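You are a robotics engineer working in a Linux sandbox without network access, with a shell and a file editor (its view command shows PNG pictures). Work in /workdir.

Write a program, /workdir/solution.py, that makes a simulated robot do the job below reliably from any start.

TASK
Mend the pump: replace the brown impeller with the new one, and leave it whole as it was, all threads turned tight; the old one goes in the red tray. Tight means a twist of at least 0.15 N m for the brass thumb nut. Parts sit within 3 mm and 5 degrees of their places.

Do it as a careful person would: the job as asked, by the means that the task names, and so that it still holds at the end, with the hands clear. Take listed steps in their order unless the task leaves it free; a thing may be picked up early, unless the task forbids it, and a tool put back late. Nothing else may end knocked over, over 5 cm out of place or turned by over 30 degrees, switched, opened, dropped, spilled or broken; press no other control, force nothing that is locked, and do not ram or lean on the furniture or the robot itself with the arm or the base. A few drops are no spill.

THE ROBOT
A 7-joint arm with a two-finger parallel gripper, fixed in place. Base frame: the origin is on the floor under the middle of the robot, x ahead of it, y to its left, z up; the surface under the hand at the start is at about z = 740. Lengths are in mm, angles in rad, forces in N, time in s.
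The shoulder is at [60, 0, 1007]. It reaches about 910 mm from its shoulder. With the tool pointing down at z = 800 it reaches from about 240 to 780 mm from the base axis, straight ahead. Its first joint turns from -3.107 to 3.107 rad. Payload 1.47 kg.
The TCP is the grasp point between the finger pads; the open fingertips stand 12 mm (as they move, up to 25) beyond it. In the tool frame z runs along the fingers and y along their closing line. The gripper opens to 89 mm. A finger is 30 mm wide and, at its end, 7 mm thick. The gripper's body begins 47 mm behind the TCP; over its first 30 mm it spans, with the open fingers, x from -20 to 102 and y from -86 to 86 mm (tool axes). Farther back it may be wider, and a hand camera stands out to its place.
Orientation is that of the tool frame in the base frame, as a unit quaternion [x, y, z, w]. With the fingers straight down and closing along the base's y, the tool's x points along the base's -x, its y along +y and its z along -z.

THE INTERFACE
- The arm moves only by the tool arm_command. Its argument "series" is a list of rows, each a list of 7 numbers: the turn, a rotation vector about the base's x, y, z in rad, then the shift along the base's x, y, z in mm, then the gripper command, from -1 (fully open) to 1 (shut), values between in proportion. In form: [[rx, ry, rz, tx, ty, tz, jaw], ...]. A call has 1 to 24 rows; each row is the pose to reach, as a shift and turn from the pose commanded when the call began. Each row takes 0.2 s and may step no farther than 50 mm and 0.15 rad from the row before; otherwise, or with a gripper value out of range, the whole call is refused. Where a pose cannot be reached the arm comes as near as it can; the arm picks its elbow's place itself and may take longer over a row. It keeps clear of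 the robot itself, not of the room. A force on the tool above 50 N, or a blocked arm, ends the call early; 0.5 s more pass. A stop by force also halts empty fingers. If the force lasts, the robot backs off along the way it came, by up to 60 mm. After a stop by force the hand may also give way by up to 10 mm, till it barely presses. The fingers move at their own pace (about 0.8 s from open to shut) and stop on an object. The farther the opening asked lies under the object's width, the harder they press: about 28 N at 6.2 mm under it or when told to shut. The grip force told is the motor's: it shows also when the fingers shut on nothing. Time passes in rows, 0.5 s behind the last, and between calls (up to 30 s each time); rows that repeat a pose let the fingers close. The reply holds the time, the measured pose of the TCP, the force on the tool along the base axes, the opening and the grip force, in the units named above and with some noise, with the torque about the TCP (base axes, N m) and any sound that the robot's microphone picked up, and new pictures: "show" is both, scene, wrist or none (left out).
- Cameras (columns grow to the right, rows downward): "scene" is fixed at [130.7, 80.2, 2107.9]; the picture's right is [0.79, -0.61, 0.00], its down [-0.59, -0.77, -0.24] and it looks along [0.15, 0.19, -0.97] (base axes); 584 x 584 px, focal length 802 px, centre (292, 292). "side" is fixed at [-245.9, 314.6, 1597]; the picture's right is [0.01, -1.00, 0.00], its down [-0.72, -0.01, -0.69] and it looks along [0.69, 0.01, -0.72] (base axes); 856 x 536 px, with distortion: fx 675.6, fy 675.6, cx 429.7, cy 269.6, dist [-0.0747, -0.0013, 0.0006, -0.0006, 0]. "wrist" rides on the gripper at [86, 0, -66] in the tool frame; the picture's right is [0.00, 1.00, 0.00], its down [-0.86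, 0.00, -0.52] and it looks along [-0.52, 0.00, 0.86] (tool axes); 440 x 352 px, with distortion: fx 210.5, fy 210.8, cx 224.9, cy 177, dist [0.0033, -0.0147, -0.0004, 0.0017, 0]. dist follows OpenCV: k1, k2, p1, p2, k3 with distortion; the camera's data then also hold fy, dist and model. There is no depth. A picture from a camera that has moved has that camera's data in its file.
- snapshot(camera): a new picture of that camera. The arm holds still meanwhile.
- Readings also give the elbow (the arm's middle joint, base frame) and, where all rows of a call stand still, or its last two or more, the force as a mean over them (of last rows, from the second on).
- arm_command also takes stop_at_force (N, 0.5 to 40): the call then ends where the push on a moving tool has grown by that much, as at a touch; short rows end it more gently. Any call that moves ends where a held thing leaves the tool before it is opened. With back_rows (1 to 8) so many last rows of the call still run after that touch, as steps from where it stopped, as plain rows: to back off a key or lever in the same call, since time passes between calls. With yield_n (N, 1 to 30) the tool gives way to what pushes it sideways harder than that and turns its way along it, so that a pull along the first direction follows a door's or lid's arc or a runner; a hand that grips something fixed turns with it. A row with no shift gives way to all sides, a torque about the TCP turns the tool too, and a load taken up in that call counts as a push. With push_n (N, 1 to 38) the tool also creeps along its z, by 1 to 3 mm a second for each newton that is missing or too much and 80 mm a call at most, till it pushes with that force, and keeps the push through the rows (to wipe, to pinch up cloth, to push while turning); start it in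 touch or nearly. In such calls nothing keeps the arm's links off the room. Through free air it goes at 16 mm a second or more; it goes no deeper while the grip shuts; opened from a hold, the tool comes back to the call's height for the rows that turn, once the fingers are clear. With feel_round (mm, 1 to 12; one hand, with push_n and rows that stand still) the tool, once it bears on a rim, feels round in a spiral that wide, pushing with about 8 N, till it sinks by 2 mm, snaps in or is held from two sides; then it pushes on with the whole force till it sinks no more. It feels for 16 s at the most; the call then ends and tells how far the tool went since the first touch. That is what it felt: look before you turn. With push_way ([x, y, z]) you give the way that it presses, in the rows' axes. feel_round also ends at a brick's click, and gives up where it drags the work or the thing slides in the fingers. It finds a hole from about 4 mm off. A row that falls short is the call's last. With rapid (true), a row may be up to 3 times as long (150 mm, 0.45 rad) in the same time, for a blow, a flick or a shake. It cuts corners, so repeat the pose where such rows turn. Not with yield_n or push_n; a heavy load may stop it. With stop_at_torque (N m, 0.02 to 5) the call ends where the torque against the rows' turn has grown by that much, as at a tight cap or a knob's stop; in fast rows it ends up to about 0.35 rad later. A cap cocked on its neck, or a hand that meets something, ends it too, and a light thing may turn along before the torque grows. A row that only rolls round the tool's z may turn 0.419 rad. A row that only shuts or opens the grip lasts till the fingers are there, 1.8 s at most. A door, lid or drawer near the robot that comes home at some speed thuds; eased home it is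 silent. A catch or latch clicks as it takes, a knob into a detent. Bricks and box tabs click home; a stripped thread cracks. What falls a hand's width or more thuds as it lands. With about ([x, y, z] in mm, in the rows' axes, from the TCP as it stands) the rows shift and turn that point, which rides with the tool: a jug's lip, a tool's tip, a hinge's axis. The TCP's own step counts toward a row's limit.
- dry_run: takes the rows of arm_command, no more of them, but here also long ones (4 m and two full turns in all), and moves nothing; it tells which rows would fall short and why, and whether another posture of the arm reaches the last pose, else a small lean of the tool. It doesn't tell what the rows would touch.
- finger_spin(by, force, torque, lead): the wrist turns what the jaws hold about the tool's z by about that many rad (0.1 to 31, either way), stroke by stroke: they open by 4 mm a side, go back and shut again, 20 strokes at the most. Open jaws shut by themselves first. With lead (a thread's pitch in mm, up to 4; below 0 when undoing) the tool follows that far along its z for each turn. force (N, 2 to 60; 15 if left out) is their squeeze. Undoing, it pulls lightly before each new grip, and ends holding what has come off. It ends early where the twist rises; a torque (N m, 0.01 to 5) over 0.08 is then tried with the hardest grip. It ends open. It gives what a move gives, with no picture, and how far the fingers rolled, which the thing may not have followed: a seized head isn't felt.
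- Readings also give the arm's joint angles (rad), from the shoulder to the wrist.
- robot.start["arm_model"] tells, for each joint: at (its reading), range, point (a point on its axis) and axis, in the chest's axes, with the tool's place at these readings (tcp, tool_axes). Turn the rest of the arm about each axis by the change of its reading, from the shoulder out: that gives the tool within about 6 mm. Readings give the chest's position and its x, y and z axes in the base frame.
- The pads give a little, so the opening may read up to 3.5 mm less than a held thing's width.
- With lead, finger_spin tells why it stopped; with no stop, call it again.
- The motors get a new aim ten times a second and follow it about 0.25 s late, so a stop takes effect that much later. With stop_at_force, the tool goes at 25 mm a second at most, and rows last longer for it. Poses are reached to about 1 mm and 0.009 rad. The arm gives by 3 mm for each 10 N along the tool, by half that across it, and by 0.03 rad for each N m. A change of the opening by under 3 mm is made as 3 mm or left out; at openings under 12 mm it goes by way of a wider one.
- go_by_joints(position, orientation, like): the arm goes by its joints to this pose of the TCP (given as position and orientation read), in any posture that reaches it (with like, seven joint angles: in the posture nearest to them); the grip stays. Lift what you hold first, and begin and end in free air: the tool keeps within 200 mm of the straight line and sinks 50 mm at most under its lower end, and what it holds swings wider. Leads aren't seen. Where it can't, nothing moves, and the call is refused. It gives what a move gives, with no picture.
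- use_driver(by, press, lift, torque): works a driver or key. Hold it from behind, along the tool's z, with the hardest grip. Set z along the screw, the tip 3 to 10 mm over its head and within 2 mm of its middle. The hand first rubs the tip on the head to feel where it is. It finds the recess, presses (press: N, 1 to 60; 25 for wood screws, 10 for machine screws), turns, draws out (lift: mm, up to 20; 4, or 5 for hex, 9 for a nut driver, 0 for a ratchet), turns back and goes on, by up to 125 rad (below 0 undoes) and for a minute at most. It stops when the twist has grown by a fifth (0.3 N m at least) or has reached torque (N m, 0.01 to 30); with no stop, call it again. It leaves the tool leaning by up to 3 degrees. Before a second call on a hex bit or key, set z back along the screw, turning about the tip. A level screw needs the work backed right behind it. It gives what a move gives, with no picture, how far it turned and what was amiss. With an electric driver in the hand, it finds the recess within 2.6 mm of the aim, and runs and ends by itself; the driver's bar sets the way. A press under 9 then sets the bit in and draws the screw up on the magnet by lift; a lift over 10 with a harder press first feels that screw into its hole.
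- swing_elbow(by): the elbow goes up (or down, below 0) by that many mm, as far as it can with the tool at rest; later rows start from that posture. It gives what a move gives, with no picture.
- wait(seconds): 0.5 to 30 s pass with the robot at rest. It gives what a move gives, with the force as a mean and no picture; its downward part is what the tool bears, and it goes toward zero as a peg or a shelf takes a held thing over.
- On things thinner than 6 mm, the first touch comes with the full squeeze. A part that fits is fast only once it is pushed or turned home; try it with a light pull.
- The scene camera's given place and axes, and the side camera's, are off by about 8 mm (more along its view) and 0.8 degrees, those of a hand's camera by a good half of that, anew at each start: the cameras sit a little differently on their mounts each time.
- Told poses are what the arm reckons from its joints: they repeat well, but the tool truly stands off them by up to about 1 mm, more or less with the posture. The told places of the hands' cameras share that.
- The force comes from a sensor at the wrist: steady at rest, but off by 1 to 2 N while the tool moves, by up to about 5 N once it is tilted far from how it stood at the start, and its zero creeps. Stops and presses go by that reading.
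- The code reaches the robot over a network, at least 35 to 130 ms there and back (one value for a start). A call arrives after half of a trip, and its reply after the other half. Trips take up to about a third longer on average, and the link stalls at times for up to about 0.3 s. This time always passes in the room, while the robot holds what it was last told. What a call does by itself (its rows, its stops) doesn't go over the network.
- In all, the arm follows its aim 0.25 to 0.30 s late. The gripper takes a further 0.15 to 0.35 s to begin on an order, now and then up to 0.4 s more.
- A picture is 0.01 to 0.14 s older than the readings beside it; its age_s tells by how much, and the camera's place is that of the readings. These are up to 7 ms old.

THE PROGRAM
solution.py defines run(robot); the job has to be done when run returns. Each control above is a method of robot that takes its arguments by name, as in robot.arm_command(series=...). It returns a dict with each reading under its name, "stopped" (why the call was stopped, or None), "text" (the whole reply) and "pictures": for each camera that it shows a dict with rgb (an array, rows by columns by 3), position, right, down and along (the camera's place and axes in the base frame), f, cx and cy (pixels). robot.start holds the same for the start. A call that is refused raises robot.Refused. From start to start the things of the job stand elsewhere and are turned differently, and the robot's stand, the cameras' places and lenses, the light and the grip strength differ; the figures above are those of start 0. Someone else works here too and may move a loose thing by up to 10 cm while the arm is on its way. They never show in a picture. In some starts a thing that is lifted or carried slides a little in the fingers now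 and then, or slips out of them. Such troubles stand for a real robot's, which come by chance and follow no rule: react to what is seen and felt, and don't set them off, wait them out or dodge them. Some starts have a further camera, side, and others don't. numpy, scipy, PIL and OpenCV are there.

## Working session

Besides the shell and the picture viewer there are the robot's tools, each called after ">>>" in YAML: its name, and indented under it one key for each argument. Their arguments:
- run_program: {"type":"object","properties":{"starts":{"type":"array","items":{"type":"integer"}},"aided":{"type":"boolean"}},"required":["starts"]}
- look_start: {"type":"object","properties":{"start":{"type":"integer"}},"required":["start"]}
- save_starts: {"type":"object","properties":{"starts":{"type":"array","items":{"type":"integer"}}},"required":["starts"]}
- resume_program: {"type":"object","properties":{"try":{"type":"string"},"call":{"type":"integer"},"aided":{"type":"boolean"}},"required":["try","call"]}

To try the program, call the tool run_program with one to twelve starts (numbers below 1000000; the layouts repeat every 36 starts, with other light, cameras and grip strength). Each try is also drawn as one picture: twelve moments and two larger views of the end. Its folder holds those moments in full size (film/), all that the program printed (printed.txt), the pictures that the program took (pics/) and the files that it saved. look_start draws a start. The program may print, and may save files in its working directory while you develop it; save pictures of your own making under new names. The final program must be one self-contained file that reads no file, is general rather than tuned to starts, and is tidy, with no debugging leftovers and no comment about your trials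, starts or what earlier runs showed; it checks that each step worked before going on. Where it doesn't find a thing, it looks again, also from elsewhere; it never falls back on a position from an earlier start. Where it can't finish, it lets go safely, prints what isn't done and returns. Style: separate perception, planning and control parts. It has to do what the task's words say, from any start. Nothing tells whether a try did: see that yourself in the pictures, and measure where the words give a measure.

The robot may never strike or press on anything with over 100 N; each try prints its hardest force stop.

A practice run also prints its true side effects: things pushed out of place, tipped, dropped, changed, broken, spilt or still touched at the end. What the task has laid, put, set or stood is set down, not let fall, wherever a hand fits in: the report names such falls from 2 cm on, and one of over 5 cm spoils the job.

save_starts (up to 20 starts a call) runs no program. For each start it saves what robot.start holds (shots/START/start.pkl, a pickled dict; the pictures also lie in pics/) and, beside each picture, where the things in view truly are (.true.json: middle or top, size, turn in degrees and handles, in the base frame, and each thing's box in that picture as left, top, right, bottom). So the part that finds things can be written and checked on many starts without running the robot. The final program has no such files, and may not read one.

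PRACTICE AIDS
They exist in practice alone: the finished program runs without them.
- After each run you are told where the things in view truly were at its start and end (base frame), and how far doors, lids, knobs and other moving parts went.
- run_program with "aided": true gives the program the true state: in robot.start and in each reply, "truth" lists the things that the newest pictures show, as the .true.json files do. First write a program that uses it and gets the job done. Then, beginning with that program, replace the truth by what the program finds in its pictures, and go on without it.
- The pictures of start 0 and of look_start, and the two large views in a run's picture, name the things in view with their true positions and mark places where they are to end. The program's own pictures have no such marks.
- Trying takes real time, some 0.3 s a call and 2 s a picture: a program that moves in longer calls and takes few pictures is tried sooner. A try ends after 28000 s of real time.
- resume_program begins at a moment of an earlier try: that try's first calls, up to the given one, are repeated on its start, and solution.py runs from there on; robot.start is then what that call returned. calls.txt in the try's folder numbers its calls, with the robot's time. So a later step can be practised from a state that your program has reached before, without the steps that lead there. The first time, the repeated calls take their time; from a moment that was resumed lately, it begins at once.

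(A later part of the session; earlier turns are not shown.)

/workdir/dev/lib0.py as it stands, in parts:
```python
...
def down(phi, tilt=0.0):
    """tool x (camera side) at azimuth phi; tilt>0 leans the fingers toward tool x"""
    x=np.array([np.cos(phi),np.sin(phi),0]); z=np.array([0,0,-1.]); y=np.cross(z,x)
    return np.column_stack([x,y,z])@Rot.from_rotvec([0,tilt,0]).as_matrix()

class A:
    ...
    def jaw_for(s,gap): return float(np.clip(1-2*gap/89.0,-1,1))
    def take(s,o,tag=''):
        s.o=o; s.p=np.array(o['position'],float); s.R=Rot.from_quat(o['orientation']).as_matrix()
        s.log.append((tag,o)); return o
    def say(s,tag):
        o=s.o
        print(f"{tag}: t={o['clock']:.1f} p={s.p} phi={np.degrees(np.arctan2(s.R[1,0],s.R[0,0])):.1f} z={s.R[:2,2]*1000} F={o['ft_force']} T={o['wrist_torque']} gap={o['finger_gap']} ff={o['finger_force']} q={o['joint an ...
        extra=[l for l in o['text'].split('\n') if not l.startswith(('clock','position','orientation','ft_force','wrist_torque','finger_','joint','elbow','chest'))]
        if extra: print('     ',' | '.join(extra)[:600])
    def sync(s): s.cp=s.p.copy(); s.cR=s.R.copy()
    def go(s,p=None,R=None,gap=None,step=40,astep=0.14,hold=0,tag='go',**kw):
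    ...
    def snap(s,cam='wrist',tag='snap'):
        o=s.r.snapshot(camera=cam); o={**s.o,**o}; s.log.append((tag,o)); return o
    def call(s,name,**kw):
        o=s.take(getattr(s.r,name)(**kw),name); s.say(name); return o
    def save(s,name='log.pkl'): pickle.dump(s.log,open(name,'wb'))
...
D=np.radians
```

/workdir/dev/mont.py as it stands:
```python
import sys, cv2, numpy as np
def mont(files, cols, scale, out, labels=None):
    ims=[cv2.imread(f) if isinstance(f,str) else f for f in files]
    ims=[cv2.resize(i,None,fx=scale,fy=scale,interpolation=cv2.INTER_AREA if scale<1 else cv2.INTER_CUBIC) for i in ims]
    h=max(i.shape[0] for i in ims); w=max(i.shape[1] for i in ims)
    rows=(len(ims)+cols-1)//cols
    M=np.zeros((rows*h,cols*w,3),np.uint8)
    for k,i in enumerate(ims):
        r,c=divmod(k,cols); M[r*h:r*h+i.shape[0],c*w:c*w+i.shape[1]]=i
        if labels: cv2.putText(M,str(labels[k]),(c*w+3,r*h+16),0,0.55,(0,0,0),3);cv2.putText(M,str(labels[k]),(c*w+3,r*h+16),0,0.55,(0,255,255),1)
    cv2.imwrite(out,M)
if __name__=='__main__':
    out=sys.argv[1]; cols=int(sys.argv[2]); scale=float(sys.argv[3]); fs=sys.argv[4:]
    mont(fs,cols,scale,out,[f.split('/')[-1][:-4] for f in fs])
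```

View /workdir/dev/v/a.png

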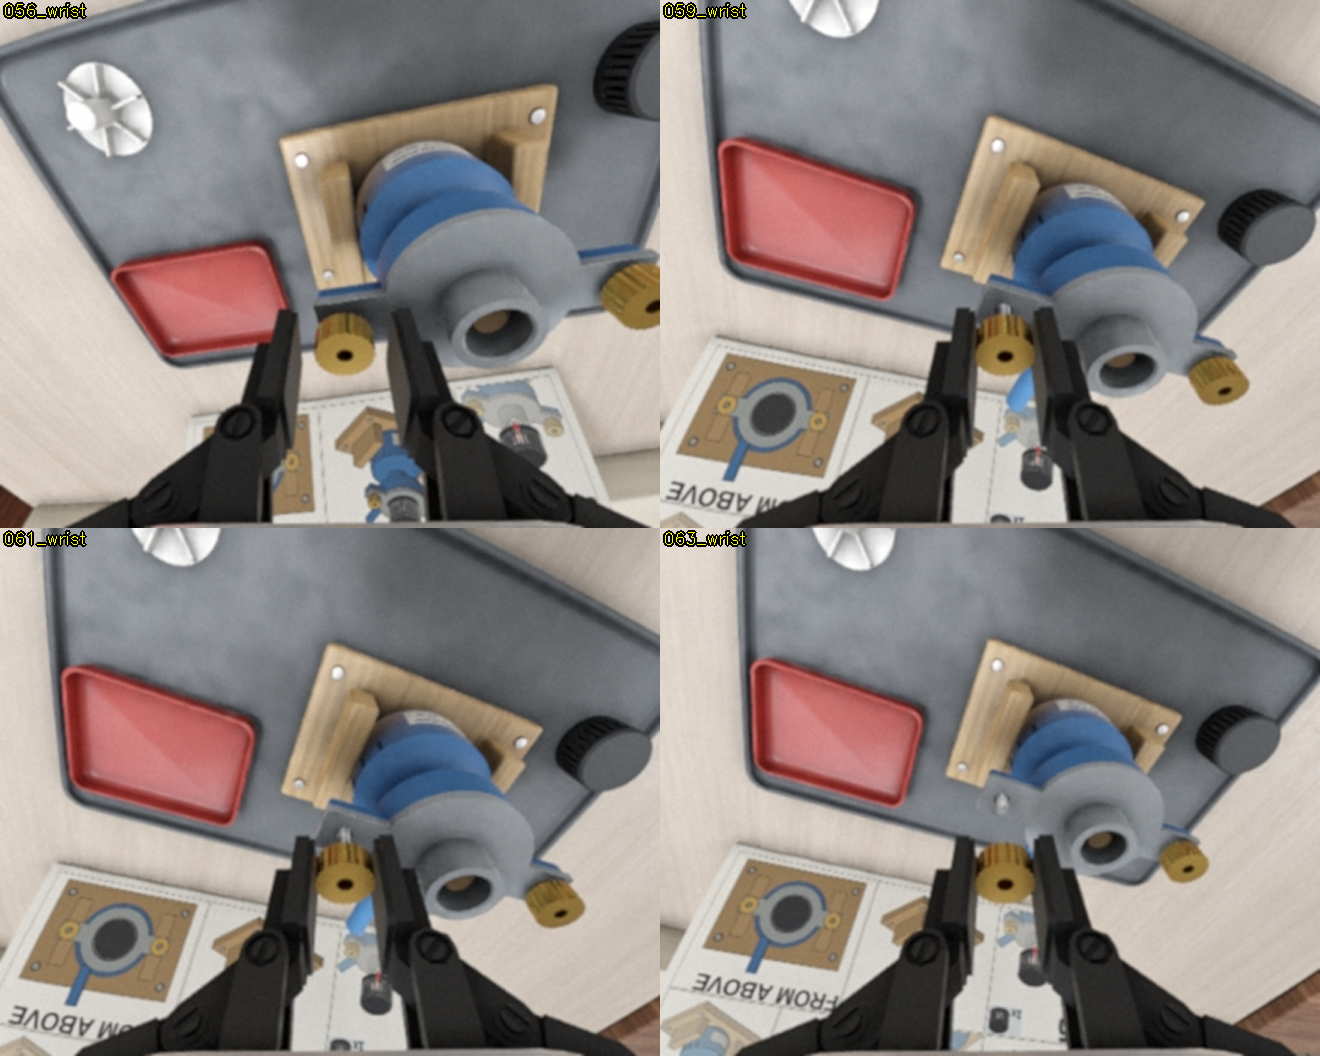

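```bash
cd /workdir; tail -3 runs/008_start5/calls.txt; cat >> dev/lib0.py <<'E'
def roll(a,ang,dz=0,step=0.4,tag='roll',**kw):
    """ang>0: counter-clockwise from above"""
    n=int(np.ceil(abs(ang)/step)); z=-a.cR[:,2]
    rows=[[*(z*ang*k/n),0,0,dz*k/n,a.jaw] for k in range(1,n+1)]
    o=a.take(a.r.arm_command(series=[[float(x) for x in r] for r in rows],**kw),tag)
    a.cp=a.cp+[0,0,dz]; a.cR=Rot.from_rotvec(z*ang).as_matrix()@a.cR
    if o['stopped']: a.sync()
    a.say(tag); return o
def grip(a,gap,tag='grip'):
    a.jaw=a.jaw_for(gap); o=a.take(a.r.arm_command(series=[[0,0,0,0,0,0,a.jaw]]),tag); a.say(tag); return o
def byj(a,p,R,like=None):
    kw={} if like is None else {'like':[float(x) for x in like]}
    a.call('go_by_joints',position=[float(x) for x in p],orientation=[float(x) for x in Rot.from_matrix(R).as_quat()],**kw); a.cp=np.array(p,float); a.cR=R
c=np.array([322.4,464.0]); U=np.array([1,-1])/2**.5; V=np.array([1,1])/2**.5
P=lambda u,v,z: np.array([*(c+u*U+v*V),z])
E
cat > dev/e5.py <<'E'
def run(robot):
    a=A(robot); a.jaw=a.jaw_for(16.5)
    t0=time.time()
    byj(a,P(56,-60,960),down(D(135)),[1.0,0.2,0,1.8,0,1.1,-1.3])
    a.go(P(60,-105,960)); a.go(P(60,-105,782)); a.snap()
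    a.go(P(60,-105,765),step=2,stop_at_force=3,tag='set')
    grip(a,40); a.go(P(60,-105,810)); a.snap(); a.go(P(60,-105,950))
    byj(a,P(-56,0,930),down(D(-105)),[1.1,0.2,0,1.8,0,1.1,2.9])
    a.go(P(-56,0,898),gap=34,step=10,hold=2); a.snap()
    print('T',time.time()-t0)
    for k in range(9):
        grip(a,16)
        try: roll(a,5.4,dz=5.4/6.283*1.0)
        except robot.Refused as e:
            print(e); roll(a,5.4)
        p=a.cp.copy()
        a.go(p+[0,0,2],hold=2,tag='pull')
        print('T',time.time()-t0)
        if a.o['ft_force'][2]>-2: break
        a.go(p,tag='back')
        grip(a,33); roll(a,-5.4)
    a.snap()
    a.save()
E
cat dev/lib0.py dev/e5.py > solution.py
```

```text
46 230.2 s snapshot
47 231.3 s arm_command
48 231.4 s snapshot
```

>>> resume_program:
  try: "008_start5"
  call: 47
  aided: true

```text
start 5: the program ran to its end; ended at 323 s after 52 calls; force stops 0; side effects: pump nut0 is still touched; picture: runs/009_start5/film.png
truly, at the start (base frame, mm): grey pump cover middle [322.0, 463.0, 878.0], turned -45.0 degrees; new impeller middle [390.0, 263.0, 761.0], turned 144.0 degrees; brass thumb nut middle [282.0, 503.0, 878.0], turned -45.0 degrees; brass thumb nut middle [361.0, 424.0, 878.0], turned -45.0 degrees; black strainer middle [322.0, 463.0, 887.0], turned -45.0 degrees; pump scrap top [491.0, 378.0, 750.0], turned -45.0 degrees; blue cooler pump middle [328.0, 470.0, 814.0], turned -45.0 degrees; grey tray middle [350.0, 435.0, 747.0], turned -45.0 degrees; red tray middle [491.0, 378.0, 755.0], turned -45.0 degrees; pump leaflet middle [596.0, 641.0, 873.0], turned -43.0 degrees
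truly, at the end (base frame, mm): grey pump cover middle [323.0, 464.0, 878.0], turned -45.0 degrees; new impeller middle [390.0, 263.0, 761.0], turned 144.0 degrees; brass thumb nut middle [283.0, 504.0, 887.0], turned -40.0 degrees; brass thumb nut middle [292.0, 348.0, 753.0], turned -138.0 degrees; black strainer middle [182.0, 522.0, 762.0], turned -45.0 degrees; brown impeller middle [323.0, 464.0, 866.0], turned -45.0 degrees; pump scrap top [491.0, 378.0, 750.0], turned -45.0 degrees; blue cooler pump middle [329.0, 471.0, 814.0], turned -45.0 degrees; grey tray middle [350.0, 435.0, 747.0], turned -45.0 degrees; red tray middle [491.0, 378.0, 755.0], turned -45.0 degrees; pump leaflet middle [596.0, 641.0, 873.0], turned -43.0 degrees
e
      mean force: [1.27, 1.04, -3.8]
T 121.9312036037445
back: t=301.0 p=[283.2 503.7 902.5] phi=-155.8 z=[3.91 0.84] F=[0.0, -0.8, 0.0] T=[-0.06, -0.01, 0.02] gap=22.9 ff=21.7 q=[0.501, 0.428, 0.752, 1.799, -0.339, 1.045, -2.182] stop=None
grip: t=302.2 p=[283.2 503.8 902.5] phi=-155.8 z=[3.91 0.84] F=[0.0, -0.1, -0.2] T=[0.01, 0.01, 0.0] gap=32.8 ff=0.1 q=[0.501, 0.428, 0.754, 1.799, -0.339, 1.045, -2.182] stop=None
      mean force: [-0.03, -0.23, -0.42]
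roll: t=305.5 p=[283.7 504.  902.8] phi=-105.1 z=[-4.39 -0.84] F=[0.2, -0.4, 0.2] T=[0.05, 0.03, 0.0] gap=32.8 ff=0.0 q=[1.148, 0.33, 0.003, 1.803, 0.002, 1.011, 2.985] stop=None
grip: t=306.7 p=[282.9 504.  902.7] phi=-105.1 z=[-4.39 -0.84] F=[0.3, 0.0, 0.1] T=[0.0, 0.0, -0.01] gap=22.3 ff=22.1 q=[1.15, 0.33, 0.003, 1.805, 0.002, 1.009, 2.986] stop=None
      mean force: [0.38, -0.08, 0.14]
roll: t=310.1 p=[283.1 503.7 903.8] phi=-155.5 z=[ 0.42 -1.96] F=[0.1, -0.3, 0.0] T=[0.01, 0.03, -0.02] gap=22.3 ff=21.6 q=[0.504, 0.428, 0.75, 1.796, -0.332, 1.051, -2.192] stop=None
pull: t=311.2 p=[283.1 503.7 903.8] phi=-155.6 z=[0. 0.] F=[0.3, 0.7, -4.9] T=[0.05, 0.0, 0.02] gap=22.3 ff=21.7 q=[0.504, 0.426, 0.749, 1.796, -0.33, 1.049, -2.19] stop=None
      mean force: [0.57, 1.05, -4.27]
T 144.53769636154175
back: t=312.0 p=[283.1 503.7 903.8] phi=-155.6 z=[0. 0.] F=[-0.1, -1.1, 0.0] T=[0.0, 0.05, 0.02] gap=22.3 ff=21.7 q=[0.504, 0.426, 0.749, 1.796, -0.332, 1.051, -2.19] stop=None
grip: t=313.2 p=[283.1 503.8 903.9] phi=-155.6 z=[0. 0.] F=[0.0, -0.1, -0.1] T=[0.01, 0.01, -0.01] gap=32.5 ff=0.1 q=[0.504, 0.426, 0.749, 1.796, -0.332, 1.051, -2.19] stop=None
      mean force: [0.0, -0.43, -0.34]
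roll: t=316.6 p=[283.2 503.6 903.6] phi=-105.1 z=[-2.43  3.18] F=[-0.2, -0.1, 0.0] T=[0.02, -0.01, 0.0] gap=32.5 ff=0.1 q=[1.15, 0.325, 0.002, 1.81, 0.003, 1.004, 2.985] stop=None
grip: t=317.9 p=[283.  503.7 903.8] phi=-105.0 z=[-0.85  4.39] F=[0.2, -0.2, 0.1] T=[0.03, 0.03, -0.01] gap=22.9 ff=21.8 q=[1.15, 0.325, 0.003, 1.81, 0.002, 1.004, 2.983] stop=None
      mean force: [0.21, -0.28, 0.09]
roll: t=321.3 p=[282.4 503.9 904.7] phi=-155.4 z=[ 0.43 -1.95] F=[0.3, -0.2, -0.1] T=[0.03, 0.05, -0.01] gap=22.9 ff=22.3 q=[0.508, 0.424, 0.747, 1.794, -0.328, 1.052, -2.194] stop=None
pull: t=322.5 p=[282.5 503.4 906.5] phi=-155.6 z=[ 0.42 -1.96] F=[0.1, -0.3, -0.4] T=[0.03, 0.03, -0.01] gap=22.9 ff=22.5 q=[0.508, 0.421, 0.747, 1.792, -0.326, 1.056, -2.194] stop=None
      mean force: [0.16, -0.19, -0.44]
T 165.0396592617035
```

```bash
cd /workdir; d=$(ls -d runs/* | tail -1); echo $d; grep -v "^  *mean" $d/printed.txt | sed 's/ q=\[[^]]*\]//' | cut -c1-190
```

```text
runs/009_start5
go_by_joints: t=234.0 p=[319.4 382.  959.9] phi=135.3 z=[ 2.94 -3.37] F=[-0.3, -0.3, -0.4] T=[0.03, -0.03, 0.0] gap=22.9 ff=16.8 stop=None
go: t=235.0 p=[290.  347.1 959.5] phi=135.3 z=[ 2.94 -3.37] F=[-0.6, -0.2, -0.7] T=[0.01, -0.07, -0.01] gap=22.9 ff=17.4 stop=None
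go: t=236.5 p=[290.1 347.1 782.1] phi=135.3 z=[ 3.7  -1.52] F=[-0.2, 0.0, -0.4] T=[-0.02, -0.02, 0.0] gap=22.9 ff=17.3 stop=None
set: t=238.3 p=[290.5 347.2 774.5] phi=135.3 z=[ 2.94 -3.37] F=[-0.2, -0.5, 0.5] T=[0.01, 0.0, 0.0] gap=22.9 ff=17.9 stop=stopped in row 6: the force on the tool changed by as much as was as
      stopped in row 6: the force on the tool changed by as much as was asked; the commanded pose now lies on the row's line, as far along as the tool got
grip: t=239.7 p=[290.5 347.2 774.5] phi=135.3 z=[ 2.94 -3.37] F=[0.0, -0.2, -0.2] T=[0.02, 0.01, 0.0] gap=40.0 ff=0.1 stop=None
go: t=240.4 p=[289.9 346.8 810.2] phi=135.3 z=[ 3.7  -1.52] F=[-0.2, -0.3, -0.1] T=[0.04, -0.01, -0.01] gap=40.0 ff=0.1 stop=None
go: t=241.9 p=[290.3 347.2 950. ] phi=135.3 z=[ 3.7  -1.52] F=[-0.1, -0.2, -0.4] T=[0.03, -0.01, -0.01] gap=40.0 ff=0.1 stop=None
go_by_joints: t=247.6 p=[282.7 503.9 930.1] phi=-105.1 z=[-2.43  3.18] F=[0.0, -0.2, -0.1] T=[0.02, 0.01, -0.01] gap=40.0 ff=0.0 stop=None
go: t=249.3 p=[283.  503.6 897.9] phi=-105.1 z=[-2.43  3.18] F=[-0.1, -0.2, -0.2] T=[0.03, -0.01, 0.0] gap=33.9 ff=0.2 stop=None
T 16.119019031524658
grip: t=250.5 p=[282.7 503.7 898. ] phi=-105.0 z=[-2.44  3.17] F=[-0.2, -0.2, 0.0] T=[0.07, 0.05, -0.02] gap=22.9 ff=21.7 stop=None
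roll: t=253.9 p=[283.1 503.3 898.8] phi=-155.6 z=[1.53 2.38] F=[0.2, -0.7, 0.0] T=[0.02, 0.03, 0.0] gap=22.9 ff=21.5 stop=None
pull: t=255.1 p=[283.1 503.3 898.8] phi=-155.7 z=[1.53 2.38] F=[0.4, 0.6, -4.9] T=[0.05, 0.01, 0.02] gap=22.9 ff=22.2 stop=None
T 31.973965644836426
back: t=255.8 p=[283.1 503.3 898.8] phi=-155.7 z=[1.53 2.38] F=[-0.3, -1.1, -0.1] T=[-0.01, 0.03, 0.02] gap=22.9 ff=21.6 stop=None
grip: t=256.8 p=[283.1 503.5 898.9] phi=-155.8 z=[1.54 2.37] F=[-0.1, -0.1, 0.0] T=[0.01, 0.0, 0.0] gap=33.1 ff=0.0 stop=None
roll: t=260.2 p=[283.3 503.1 898.4] phi=-105.3 z=[-1.59 -1.21] F=[-0.3, 0.1, 0.0] T=[-0.02, -0.03, -0.01] gap=33.1 ff=0.0 stop=None
grip: t=262.0 p=[282.8 503.3 898.8] phi=-105.0 z=[-2.8   0.37] F=[-0.2, 0.0, -0.3] T=[0.0, 0.0, -0.01] gap=22.9 ff=22.1 stop=None
roll: t=265.4 p=[282.7 503.2 899.8] phi=-155.5 z=[0. 0.] F=[-0.3, 0.2, 0.0] T=[-0.02, -0.02, 0.02] gap=22.9 ff=21.4 stop=None
pull: t=266.5 p=[282.7 503.2 899.8] phi=-155.8 z=[-1.54 -2.37] F=[0.1, 1.2, -5.2] T=[-0.01, -0.01, 0.01] gap=22.9 ff=22.1 stop=None
T 56.33351135253906
back: t=267.3 p=[282.7 503.2 899.8] phi=-155.8 z=[-1.12 -4.33] F=[-0.5, -0.4, 0.0] T=[-0.09, -0.04, -0.01] gap=22.9 ff=21.2 stop=None
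grip: t=268.5 p=[282.7 503.2 899.8] phi=-155.8 z=[-1.12 -4.33] F=[0.0, 0.0, -0.1] T=[-0.01, 0.01, 0.0] gap=32.8 ff=0.1 stop=None
roll: t=271.9 p=[283.4 503.7 899.9] phi=-105.4 z=[1.97 4.02] F=[-0.6, -0.2, 0.1] T=[0.03, -0.07, -0.01] gap=32.8 ff=0.1 stop=None
grip: t=273.2 p=[283.  503.8 899.8] phi=-104.8 z=[-0.86  4.39] F=[-0.5, -0.1, -0.2] T=[0.03, -0.01, -0.01] gap=22.3 ff=22.6 stop=None
roll: t=276.6 p=[283.1 503.5 900.6] phi=-155.3 z=[ 0.43 -1.95] F=[-0.4, -0.3, -0.1] T=[0.03, -0.01, -0.02] gap=22.3 ff=21.8 stop=None
pull: t=277.8 p=[283.1 503.5 900.6] phi=-155.4 z=[ 0.43 -1.95] F=[0.1, 0.8, -5.1] T=[0.06, 0.0, 0.02] gap=22.3 ff=21.2 stop=None
T 80.56888771057129
back: t=278.5 p=[283.1 503.5 900.6] phi=-155.4 z=[ 0.43 -1.95] F=[-0.3, -1.1, 0.1] T=[0.0, 0.05, 0.02] gap=22.3 ff=21.8 stop=None
grip: t=279.7 p=[283.1 503.6 900.7] phi=-155.4 z=[ 0.43 -1.95] F=[0.2, 0.0, 0.1] T=[0.0, 0.04, 0.0] gap=32.5 ff=0.1 stop=None
roll: t=283.1 p=[282.9 503.5 901.1] phi=-105.2 z=[0.37 2.81] F=[0.1, -0.2, -0.1] T=[0.03, 0.03, 0.0] gap=32.5 ff=0.1 stop=None
grip: t=284.4 p=[283.  503.3 901. ] phi=-105.1 z=[-1.22  1.59] F=[-0.1, -0.1, 0.0] T=[0.02, 0.02, -0.01] gap=22.9 ff=21.7 stop=None
roll: t=287.8 p=[282.8 503.4 901.8] phi=-155.4 z=[ 2.38 -1.53] F=[0.0, 0.0, -0.2] T=[-0.02, 0.02, -0.01] gap=22.9 ff=21.5 stop=None
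pull: t=289.0 p=[282.8 503.4 901.8] phi=-155.5 z=[ 0.42 -1.96] F=[0.3, 0.9, -5.3] T=[0.01, 0.0, 0.02] gap=22.9 ff=21.1 stop=None
T 101.01264834403992
back: t=289.8 p=[282.8 503.4 901.8] phi=-155.5 z=[1.96 0.42] F=[-0.3, -0.9, -0.3] T=[-0.05, 0.02, 0.02] gap=22.9 ff=21.9 stop=None
grip: t=290.9 p=[282.9 503.5 901.9] phi=-155.5 z=[1.96 0.42] F=[-0.1, -0.1, -0.1] T=[0.0, 0.0, 0.0] gap=33.1 ff=0.1 stop=None
roll: t=294.3 p=[283.4 503.6 901.8] phi=-105.5 z=[-0.83  4.4 ] F=[-0.3, 0.2, 0.0] T=[-0.03, -0.04, 0.0] gap=33.1 ff=0.0 stop=None
grip: t=295.7 p=[283.2 503.7 901.7] phi=-105.0 z=[-0.85  4.39] F=[-0.2, -0.1, 0.0] T=[0.01, 0.01, 0.0] gap=22.9 ff=21.7 stop=None
roll: t=299.1 p=[283.2 503.7 902.5] phi=-155.7 z=[3.91 0.84] F=[2.3, 0.5, 0.0] T=[0.0, -0.02, 0.02] gap=22.9 ff=21.3 stop=None
pull: t=300.2 p=[283.2 503.7 902.5] phi=-155.8 z=[3.91 0.84] F=[1.0, 0.8, -4.6] T=[0.03, -0.01, 0.02] gap=22.9 ff=21.7 stop=None
T 121.9312036037445
back: t=301.0 p=[283.2 503.7 902.5] phi=-155.8 z=[3.91 0.84] F=[0.0, -0.8, 0.0] T=[-0.06, -0.01, 0.02] gap=22.9 ff=21.7 stop=None
grip: t=302.2 p=[283.2 503.8 902.5] phi=-155.8 z=[3.91 0.84] F=[0.0, -0.1, -0.2] T=[0.01, 0.01, 0.0] gap=32.8 ff=0.1 stop=None
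roll: t=305.5 p=[283.7 504.  902.8] phi=-105.1 z=[-4.39 -0.84] F=[0.2, -0.4, 0.2] T=[0.05, 0.03, 0.0] gap=32.8 ff=0.0 stop=None
grip: t=306.7 p=[282.9 504.  902.7] phi=-105.1 z=[-4.39 -0.84] F=[0.3, 0.0, 0.1] T=[0.0, 0.0, -0.01] gap=22.3 ff=22.1 stop=None
roll: t=310.1 p=[283.1 503.7 903.8] phi=-155.5 z=[ 0.42 -1.96] F=[0.1, -0.3, 0.0] T=[0.01, 0.03, -0.02] gap=22.3 ff=21.6 stop=None
pull: t=311.2 p=[283.1 503.7 903.8] phi=-155.6 z=[0. 0.] F=[0.3, 0.7, -4.9] T=[0.05, 0.0, 0.02] gap=22.3 ff=21.7 stop=None
T 144.53769636154175
back: t=312.0 p=[283.1 503.7 903.8] phi=-155.6 z=[0. 0.] F=[-0.1, -1.1, 0.0] T=[0.0, 0.05, 0.02] gap=22.3 ff=21.7 stop=None
grip: t=313.2 p=[283.1 503.8 903.9] phi=-155.6 z=[0. 0.] F=[0.0, -0.1, -0.1] T=[0.01, 0.01, -0.01] gap=32.5 ff=0.1 stop=None
roll: t=316.6 p=[283.2 503.6 903.6] phi=-105.1 z=[-2.43  3.18] F=[-0.2, -0.1, 0.0] T=[0.02, -0.01, 0.0] gap=32.5 ff=0.1 stop=None
grip: t=317.9 p=[283.  503.7 903.8] phi=-105.0 z=[-0.85  4.39] F=[0.2, -0.2, 0.1] T=[0.03, 0.03, -0.01] gap=22.9 ff=21.8 stop=None
roll: t=321.3 p=[282.4 503.9 904.7] phi=-155.4 z=[ 0.43 -1.95] F=[0.3, -0.2, -0.1] T=[0.03, 0.05, -0.01] gap=22.9 ff=22.3 stop=None
pull: t=322.5 p=[282.5 503.4 906.5] phi=-155.6 z=[ 0.42 -1.96] F=[0.1, -0.3, -0.4] T=[0.03, 0.03, -0.01] gap=22.9 ff=22.5 stop=None
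T 165.0396592617035
```

```bash
cd /workdir; tail -2 runs/009_start5/calls.txt; cat > dev/e6.py <<'E'
def run(robot):
    a=A(robot); a.jaw=a.jaw_for(16)
    a.go(a.p+[0,0,40]); 
    byj(a,P(-20,-70,960),down(D(135)),[1.0,0.2,0,1.8,0,1.1,-1.3])
    a.go(P(0,-105,960)); a.go(P(0,-105,780))
    a.go(P(0,-105,765),step=2,stop_at_force=3,tag='set')
    grip(a,40); a.go(P(0,-105,950))
    a.go(P(0,0,930),down(D(135)),gap=50); a.snap()
    a.go(P(0,0,930),down(D(45))); a.snap()
    a.go(P(0,0,899),step=10,hold=1); a.snap()
    grip(a,26)
    for k in range(1,5):
        a.go(P(0,0,899+k*2),hold=2,stop_at_force=20,tag='pull')
    a.go(P(0,0,925),step=5); a.snap(); a.go(P(0,0,960)); a.snap(); a.snap('side')
    a.go(P(-140,50,960),down(D(135)));a.go(P(-140,50,790)); a.snap()
    a.go(P(-140,50,765),step=2,stop_at_force=3,tag='set'); a.snap()
    grip(a,50); a.go(P(-140,50,820)); a.snap(); a.go(P(-140,50,950)); 
    a.go(P(0,0,930),down(D(135))); a.snap()
    a.go(P(0,0,930),down(D(45))); a.snap()
    a.go(P(0,-60,900),down(D(45))); a.snap()
    a.go(P(0,0,930),down(D(45)),gap=32)
    a.go(P(0,0,892),step=10,hold=1); a.snap()
    grip(a,10)
    for k in range(1,8):
        a.go(P(0,0,892+k*2),hold=2,stop_at_force=20,tag='pull')
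    a.go(P(0,0,925),step=5); a.snap(); a.go(P(0,0,960)); a.snap(); a.snap('side')
    a.save()
E
cat dev/lib0.py dev/e6.py > solution.py
```

```text
98 322.5 s arm_command
99 322.5 s snapshot
```

>>> resume_program:
  try: "009_start5"
  call: 98
  aided: true

```text
start 5: the program ran to its end; ended at 381 s after 54 calls; force stops 0; side effects: pump worn is still touched; picture: runs/010_start5/film.png
truly, at the start (base frame, mm): grey pump cover middle [322.0, 463.0, 878.0], turned -45.0 degrees; new impeller middle [390.0, 263.0, 761.0], turned 144.0 degrees; brass thumb nut middle [282.0, 503.0, 878.0], turned -45.0 degrees; brass thumb nut middle [361.0, 424.0, 878.0], turned -45.0 degrees; black strainer middle [322.0, 463.0, 887.0], turned -45.0 degrees; pump scrap top [491.0, 378.0, 750.0], turned -45.0 degrees; blue cooler pump middle [328.0, 470.0, 814.0], turned -45.0 degrees; grey tray middle [350.0, 435.0, 747.0], turned -45.0 degrees; red tray middle [491.0, 378.0, 755.0], turned -45.0 degrees; pump leaflet middle [596.0, 641.0, 873.0], turned -43.0 degrees
truly, at the end (base frame, mm): grey pump cover middle [257.0, 601.0, 762.0], turned 45.0 degrees; new impeller middle [390.0, 263.0, 761.0], turned 144.0 degrees; brass thumb nut middle [249.0, 391.0, 753.0], turned -110.0 degrees; brass thumb nut middle [292.0, 348.0, 753.0], turned -138.0 degrees; black strainer middle [182.0, 522.0, 762.0], turned -45.0 degrees; brown impeller middle [325.0, 465.0, 935.0], turned -43.0 degrees; pump scrap top [491.0, 378.0, 750.0], turned -45.0 degrees; blue cooler pump middle [331.0, 472.0, 814.0], turned -45.0 degrees; grey tray middle [350.0, 435.0, 747.0], turned -45.0 degrees; red tray middle [491.0, 378.0, 755.0], turned -45.0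 degrees; pump leaflet middle [596.0, 641.0, 873.0], turned -43.0 degrees
.007, 0.92, 0.295] stop=None
go: t=366.8 p=[322.7 464.6 930.4] phi=45.3 z=[-2.92 -3.39] F=[-0.1, 0.0, -0.2] T=[0.0, 0.0, 0.0] gap=31.9 ff=0.0 q=[1.11, 0.246, -0.058, 1.84, 0.017, 1.059, 0.253] stop=None
go: t=368.4 p=[322.6 463.6 891.8] phi=45.3 z=[-2.92 -3.39] F=[0.0, 0.0, 0.1] T=[-0.01, 0.01, 0.0] gap=31.9 ff=0.0 q=[1.103, 0.288, -0.052, 1.899, 0.019, 0.96, 0.251] stop=None
grip: t=370.3 p=[322.5 463.7 891.9] phi=45.3 z=[-2.92 -3.39] F=[-0.1, 0.2, 0.2] T=[-0.03, 0.0, 0.0] gap=15.9 ff=18.0 q=[1.103, 0.288, -0.052, 1.899, 0.017, 0.96, 0.253] stop=None
      mean force: [-0.08, 0.13, 0.16]
pull: t=371.5 p=[322.5 463.7 891.9] phi=45.3 z=[-2.92 -3.39] F=[0.5, 1.2, -4.8] T=[0.0, -0.02, 0.0] gap=15.9 ff=18.1 q=[1.103, 0.286, -0.051, 1.899, 0.017, 0.96, 0.253] stop=None
      mean force: [0.68, 1.44, -4.16]
pull: t=372.6 p=[322.4 463.6 891.9] phi=45.3 z=[-2.15 -5.23] F=[0.8, 1.4, -10.5] T=[0.0, 0.01, 0.0] gap=15.9 ff=18.3 q=[1.103, 0.286, -0.051, 1.899, 0.017, 0.962, 0.253] stop=None
      mean force: [0.89, 1.79, -9.83]
pull: t=373.8 p=[323.4 465.3 899.8] phi=45.3 z=[2.92 3.39] F=[1.4, 1.6, 0.5] T=[0.09, -0.03, 0.0] gap=15.9 ff=17.8 q=[1.103, 0.278, -0.051, 1.888, 0.016, 0.972, 0.253] stop=None
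      mean force: [0.41, -0.23, 0.54] | heard: pop
pull: t=375.0 p=[322.7 464.2 900. ] phi=45.3 z=[-1.85 -0.77] F=[1.4, 1.3, -0.9] T=[0.04, -0.04, -0.01] gap=15.9 ff=18.2 q=[1.103, 0.276, -0.051, 1.89, 0.016, 0.977, 0.255] stop=None
      mean force: [1.63, 1.74, -0.98]
pull: t=376.2 p=[322.4 464.  902. ] phi=45.3 z=[-3.69 -1.54] F=[0.1, 0.0, -0.2] T=[-0.01, 0.03, -0.01] gap=15.9 ff=18.4 q=[1.101, 0.276, -0.051, 1.885, 0.017, 0.986, 0.253] stop=None
      mean force: [0.33, 0.19, -0.3]
pull: t=377.3 p=[322.6 464.  904.1] phi=45.3 z=[-3.69 -1.54] F=[0.0, -0.2, -0.1] T=[0.02, 0.01, -0.01] gap=15.9 ff=18.1 q=[1.101, 0.272, -0.051, 1.881, 0.016, 0.991, 0.253] stop=None
      mean force: [-0.11, -0.1, -0.16]
pull: t=378.5 p=[322.3 464.  906. ] phi=45.3 z=[-3.69 -1.54] F=[0.0, 0.1, -0.1] T=[-0.02, 0.01, -0.01] gap=15.9 ff=18.1 q=[1.101, 0.271, -0.051, 1.88, 0.016, 0.997, 0.255] stop=None
      mean force: [-0.16, 0.06, -0.19]
go: t=379.9 p=[322.4 463.9 925. ] phi=45.3 z=[-3.69 -1.54] F=[0.0, -0.1, -0.2] T=[0.0, 0.02, -0.01] gap=15.9 ff=17.9 q=[1.1, 0.25, -0.047, 1.852, 0.014, 1.045, 0.255] stop=None
go: t=380.7 p=[322.5 463.3 959.7] phi=45.3 z=[-2.15 -5.23] F=[-0.3, -0.3, -0.3] T=[0.03, -0.03, 0.0] gap=15.9 ff=18.4 q=[1.094, 0.218, -0.042, 1.789, 0.01, 1.138, 0.257] stop=None
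```

```bash
cd /workdir; cat > dev/pr.sh <<'E'
#!/bin/bash
d=${1:-$(ls -d runs/* | tail -1)}; echo $d; grep -v "^  *mean force: [^|]*$" $d/printed.txt | grep -v "^ *stopped in row" | sed 's/ q=\[[^]]*\]//; s/stop=None//; s/: the force on the tool changed.*/ FORCE/' | cut -c1-190
E
chmod +x dev/pr.sh; dev/pr.sh | grep -v '^go:'; d=$(ls -d runs/* | tail -1);  python3 dev/mont.py dev/v/a.png 4 1.1 $(ls $d/pics/*wrist.png | tail -14)
```

```text
runs/010_start5
go_by_joints: t=325.1 p=[259.  428.  960.5] phi=134.9 z=[2.61 1.08] F=[0.4, -0.3, -0.2] T=[0.05, 0.05, 0.0] gap=22.9 ff=21.9 
set: t=329.6 p=[248.3 389.5 773.6] phi=135.0 z=[0. 0.] F=[-0.1, 0.0, 0.3] T=[0.0, 0.02, -0.01] gap=22.9 ff=22.3 stop=stopped in row 5 FORCE
grip: t=330.9 p=[248.3 389.5 773.6] phi=135.0 z=[0. 0.] F=[0.2, 0.0, 0.2] T=[0.0, 0.03, -0.01] gap=40.0 ff=0.0 
grip: t=341.8 p=[321.6 463.8 899.5] phi=45.0 z=[-2.61  1.08] F=[0.0, -0.3, 0.1] T=[0.04, 0.0, -0.01] gap=33.9 ff=27.1 
pull: t=343.0 p=[321.8 464.1 900.7] phi=45.0 z=[-2.93 -3.38] F=[-1.0, -1.8, -0.5] T=[-0.05, 0.04, 0.0] gap=33.9 ff=27.0 
pull: t=344.2 p=[322.  464.1 902.9] phi=45.0 z=[-2.61  1.08] F=[-0.6, -0.6, -0.3] T=[0.02, 0.02, -0.01] gap=33.9 ff=26.8 
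pull: t=345.4 p=[321.9 464.2 904.5] phi=45.0 z=[-2.61  1.08] F=[-0.2, -0.1, -0.6] T=[-0.01, 0.01, 0.0] gap=33.9 ff=27.5 
pull: t=346.5 p=[321.9 464.2 906.6] phi=45.0 z=[-2.61  1.08] F=[0.1, -0.2, -0.5] T=[0.01, 0.05, 0.0] gap=33.9 ff=27.2 
set: t=354.6 p=[258.5 598.7 787.6] phi=134.7 z=[-3.69  1.54] F=[0.0, 0.1, 0.3] T=[0.03, 0.01, -0.01] gap=33.9 ff=27.5 stop=stopped in row 3 FORCE
grip: t=356.1 p=[258.6 598.7 787.6] phi=135.2 z=[-2.61 -1.09] F=[-0.1, 0.0, 0.2] T=[0.0, -0.01, -0.01] gap=49.9 ff=0.1 
grip: t=370.3 p=[322.5 463.7 891.9] phi=45.3 z=[-2.92 -3.39] F=[-0.1, 0.2, 0.2] T=[-0.03, 0.0, 0.0] gap=15.9 ff=18.0 
pull: t=371.5 p=[322.5 463.7 891.9] phi=45.3 z=[-2.92 -3.39] F=[0.5, 1.2, -4.8] T=[0.0, -0.02, 0.0] gap=15.9 ff=18.1 
pull: t=372.6 p=[322.4 463.6 891.9] phi=45.3 z=[-2.15 -5.23] F=[0.8, 1.4, -10.5] T=[0.0, 0.01, 0.0] gap=15.9 ff=18.3 
pull: t=373.8 p=[323.4 465.3 899.8] phi=45.3 z=[2.92 3.39] F=[1.4, 1.6, 0.5] T=[0.09, -0.03, 0.0] gap=15.9 ff=17.8 
      mean force: [0.41, -0.23, 0.54] | heard: pop
pull: t=375.0 p=[322.7 464.2 900. ] phi=45.3 z=[-1.85 -0.77] F=[1.4, 1.3, -0.9] T=[0.04, -0.04, -0.01] gap=15.9 ff=18.2 
pull: t=376.2 p=[322.4 464.  902. ] phi=45.3 z=[-3.69 -1.54] F=[0.1, 0.0, -0.2] T=[-0.01, 0.03, -0.01] gap=15.9 ff=18.4 
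pull: t=377.3 p=[322.6 464.  904.1] phi=45.3 z=[-3.69 -1.54] F=[0.0, -0.2, -0.1] T=[0.02, 0.01, -0.01] gap=15.9 ff=18.1 
pull: t=378.5 p=[322.3 464.  906. ] phi=45.3 z=[-3.69 -1.54] F=[0.0, 0.1, -0.1] T=[-0.02, 0.01, -0.01] gap=15.9 ff=18.1 
```

View /workdir/dev/v/a.png

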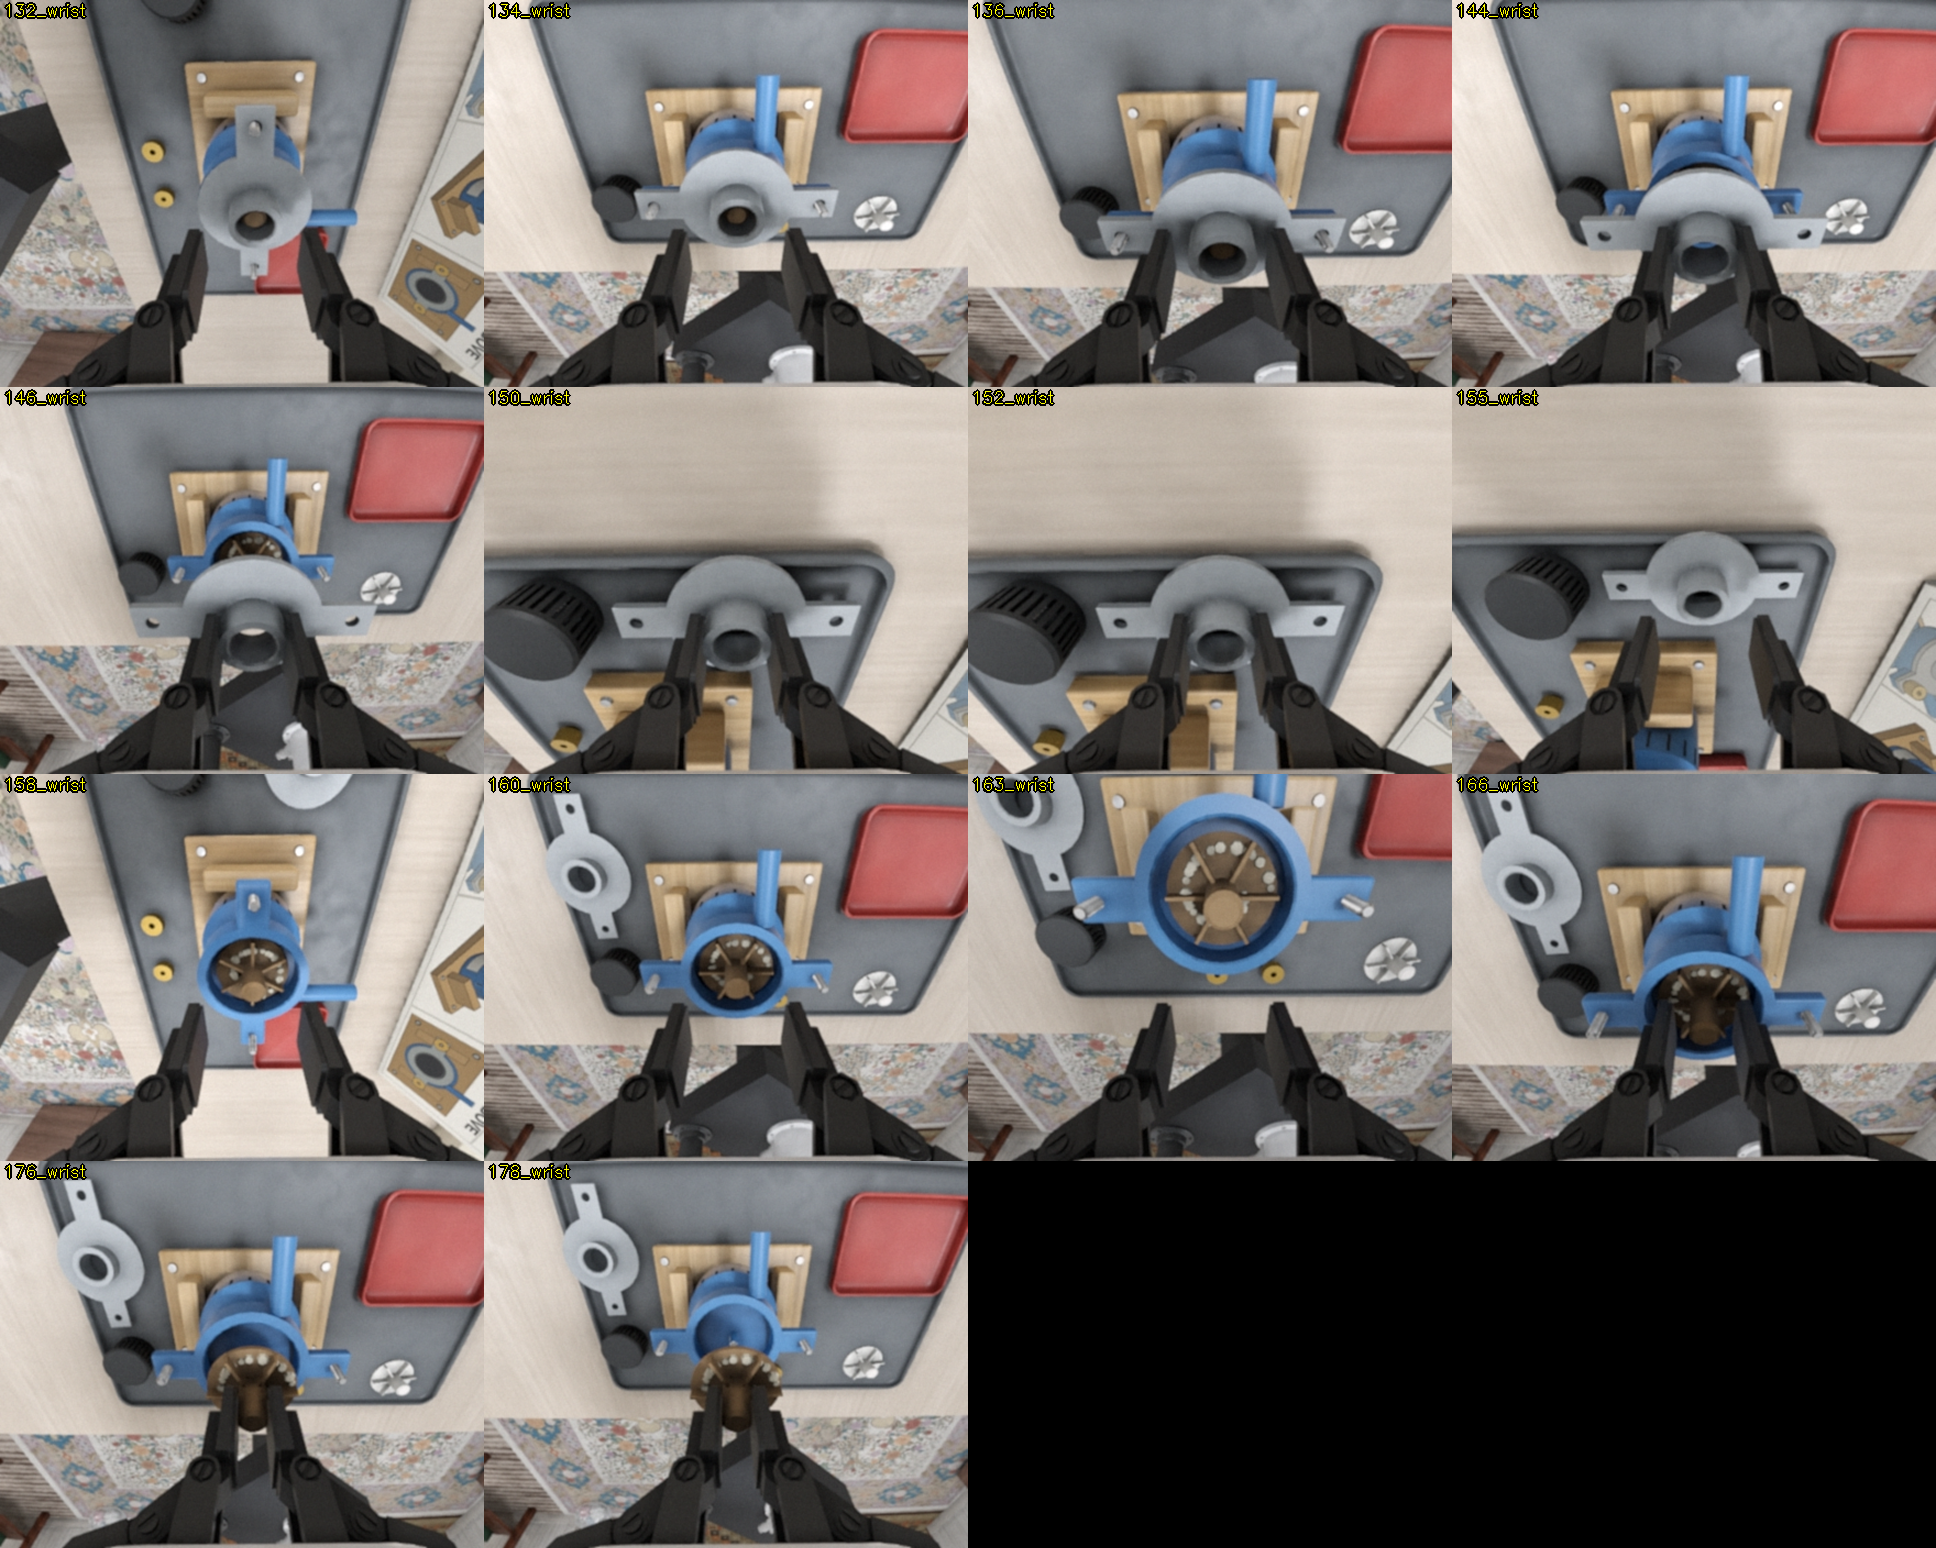

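```bash
cd /workdir; tail -4 runs/010_start5/calls.txt; cat > dev/e7.py <<'E'
def run(robot):
    a=A(robot); a.jaw=a.jaw_for(10)
    a.go([491,378,960]); a.go([491,378,800]); a.snap()
    a.go([491,378,780],step=2,stop_at_force=3,tag='set')
    grip(a,40); a.go([491,378,840]); a.snap(); a.go([491,378,950],gap=89)
    c[:]=[324.6,465.6]
    for phi in (135,90,45,0,-45,-100):
        e=np.array([np.cos(D(phi)),np.sin(D(phi)),0])
        a.go(P(0,0,920),down(D(phi))); a.snap()
        a.go(P(0,0,905)-55*e,down(D(phi))); a.snap()
        a.go(a.cp+[0,0,15])
    a.go(P(0,0,930),down(D(45)))
    a.go(P(0,0,930)+[0,0,0],down(D(45),D(-25))); a.snap()
    a.go(P(0,0,950),down(D(45)))
    a.go([390,263,950]); a.go([390,263,830]); a.snap()
    for phi in (135,-45,45):
        e=np.array([np.cos(D(phi)),np.sin(D(phi)),0])
        a.go(np.array([390,263,830])-30*e,down(D(phi))); a.snap()
    a.go([390,263,830],gap=35)
    a.save()
E
cat dev/lib0.py dev/e7.py > solution.py
```

```text
149 379.9 s snapshot
150 380.7 s arm_command
151 380.7 s snapshot
152 380.8 s snapshot
```

>>> resume_program:
  try: "010_start5"
  call: 150
  aided: true

```text
start 5: the program ran to its end; ended at 436 s after 52 calls; force stops 0; side effects: none; picture: runs/011_start5/film.png
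truly, at the start (base frame, mm): grey pump cover middle [322.0, 463.0, 878.0], turned -45.0 degrees; new impeller middle [390.0, 263.0, 761.0], turned 144.0 degrees; brass thumb nut middle [282.0, 503.0, 878.0], turned -45.0 degrees; brass thumb nut middle [361.0, 424.0, 878.0], turned -45.0 degrees; black strainer middle [322.0, 463.0, 887.0], turned -45.0 degrees; pump scrap top [491.0, 378.0, 750.0], turned -45.0 degrees; blue cooler pump middle [328.0, 470.0, 814.0], turned -45.0 degrees; grey tray middle [350.0, 435.0, 747.0], turned -45.0 degrees; red tray middle [491.0, 378.0, 755.0], turned -45.0 degrees; pump leaflet middle [596.0, 641.0, 873.0], turned -43.0 degrees
truly, at the end (base frame, mm): grey pump cover middle [257.0, 601.0, 762.0], turned 45.0 degrees; new impeller middle [390.0, 263.0, 761.0], turned 144.0 degrees; brass thumb nut middle [249.0, 391.0, 753.0], turned -110.0 degrees; brass thumb nut middle [292.0, 348.0, 753.0], turned -138.0 degrees; black strainer middle [182.0, 522.0, 762.0], turned -45.0 degrees; brown impeller middle [494.0, 380.0, 765.0], turned -36.0 degrees; pump scrap top [491.0, 378.0, 750.0], turned -45.0 degrees; red tray middle [491.0, 378.0, 755.0], turned -45.0 degrees; grey tray middle [350.0, 435.0, 747.0], turned -45.0 degrees; blue cooler pump middle [331.0, 472.0, 814.0], turned -45.0 degrees; pump leaflet middle [596.0, 641.0, 873.0], turned -43.0 degrees
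 504.8 905.2] phi=-45.0 z=[-2.3  -5.54] F=[0.3, -0.2, 0.0] T=[0.02, 0.05, 0.0] gap=88.7 ff=0.1 q=[1.262, 0.339, -0.126, 1.787, 0.047, 1.025, 1.906] stop=None
go: t=409.5 p=[284.6 504.5 920.1] phi=-45.0 z=[-3.38 -2.93] F=[-0.2, 0.1, -0.1] T=[-0.02, -0.02, -0.01] gap=88.7 ff=0.0 q=[1.26, 0.319, -0.124, 1.772, 0.045, 1.058, 1.908] stop=None
go: t=411.5 p=[323.9 466.1 919.9] phi=-100.0 z=[ 1.29 -1.53] F=[-0.1, 0.0, -0.1] T=[-0.01, 0.0, -0.01] gap=88.7 ff=0.0 q=[1.288, 0.269, -0.255, 1.852, 0.075, 1.031, 2.749] stop=None
go: t=412.5 p=[334.1 520.3 905.2] phi=-100.0 z=[ 1.04 -4.35] F=[-0.5, 0.1, -0.1] T=[-0.03, -0.07, -0.02] gap=88.7 ff=0.1 q=[1.312, 0.464, -0.276, 1.618, 0.134, 1.082, 2.745] stop=None
go: t=413.3 p=[333.9 519.4 919.2] phi=-99.8 z=[ 1.05 -4.35] F=[-0.2, -0.2, -0.3] T=[0.02, -0.03, -0.02] gap=88.7 ff=0.0 q=[1.312, 0.449, -0.276, 1.6, 0.129, 1.114, 2.747] stop=None
go: t=417.7 p=[323.8 465.4 930. ] phi=45.2 z=[ 2.62 -1.08] F=[0.0, -0.1, 0.1] T=[0.0, 0.01, -0.01] gap=88.7 ff=0.0 q=[0.984, 0.248, 0.079, 1.84, -0.026, 1.054, 0.284] stop=None
go: t=419.2 p=[323.9 465.7 929.8] phi=45.2 z=[-297.55 -301.52] F=[-0.2, 0.1, -0.4] T=[-0.04, -0.01, 0.01] gap=88.7 ff=0.0 q=[0.981, 0.642, 0.047, 1.225, 0.07, 1.702, 0.229] stop=None
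go: t=420.6 p=[324.  465.7 950.1] phi=45.2 z=[0. 0.] F=[-0.3, 0.0, -0.2] T=[-0.02, -0.03, -0.01] gap=88.7 ff=0.1 q=[1.018, 0.23, 0.042, 1.803, -0.01, 1.108, 0.274] stop=None
go: t=422.4 p=[389.  262.7 950.3] phi=45.2 z=[-1.54  3.69] F=[0.0, -0.2, -0.1] T=[0.01, 0.02, -0.01] gap=88.7 ff=0.1 q=[0.789, -0.143, -0.113, 2.246, -0.016, 1.035, -0.103] stop=None
go: t=423.6 p=[390.  263.5 830.3] phi=45.1 z=[0. 0.] F=[-0.1, 0.1, 0.2] T=[-0.01, -0.02, 0.0] gap=88.7 ff=0.1 q=[0.773, 0.066, -0.099, 2.4, 0.01, 0.677, -0.122] stop=None
go: t=426.6 p=[410.7 242.8 830.3] phi=135.1 z=[-1.08  2.61] F=[-0.3, 0.0, -0.1] T=[-0.02, -0.03, -0.01] gap=88.7 ff=0.1 q=[0.639, 0.079, -0.035, 2.386, 0.01, 0.677, -1.763] stop=None
go: t=431.8 p=[367.8 284.4 829.9] phi=-45.0 z=[-3.38 -2.93] F=[0.0, 0.0, -0.1] T=[-0.01, 0.01, -0.01] gap=88.7 ff=0.2 q=[0.789, 0.061, -0.042, 2.407, 0.003, 0.681, 1.529] stop=None
go: t=434.9 p=[368.5 241.8 829.9] phi=45.0 z=[ 2.61 -1.08] F=[0.0, -0.1, -0.1] T=[0.01, 0.01, -0.01] gap=88.7 ff=0.1 q=[0.702, -0.024, -0.035, 2.512, -0.003, 0.653, -0.117] stop=None
go: t=436.3 p=[389.7 263.2 830. ] phi=45.0 z=[-1.08 -2.61] F=[0.2, 0.0, 0.0] T=[-0.01, 0.04, -0.01] gap=35.1 ff=0.1 q=[0.703, 0.066, -0.028, 2.402, 0.0, 0.677, -0.112] stop=None
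```

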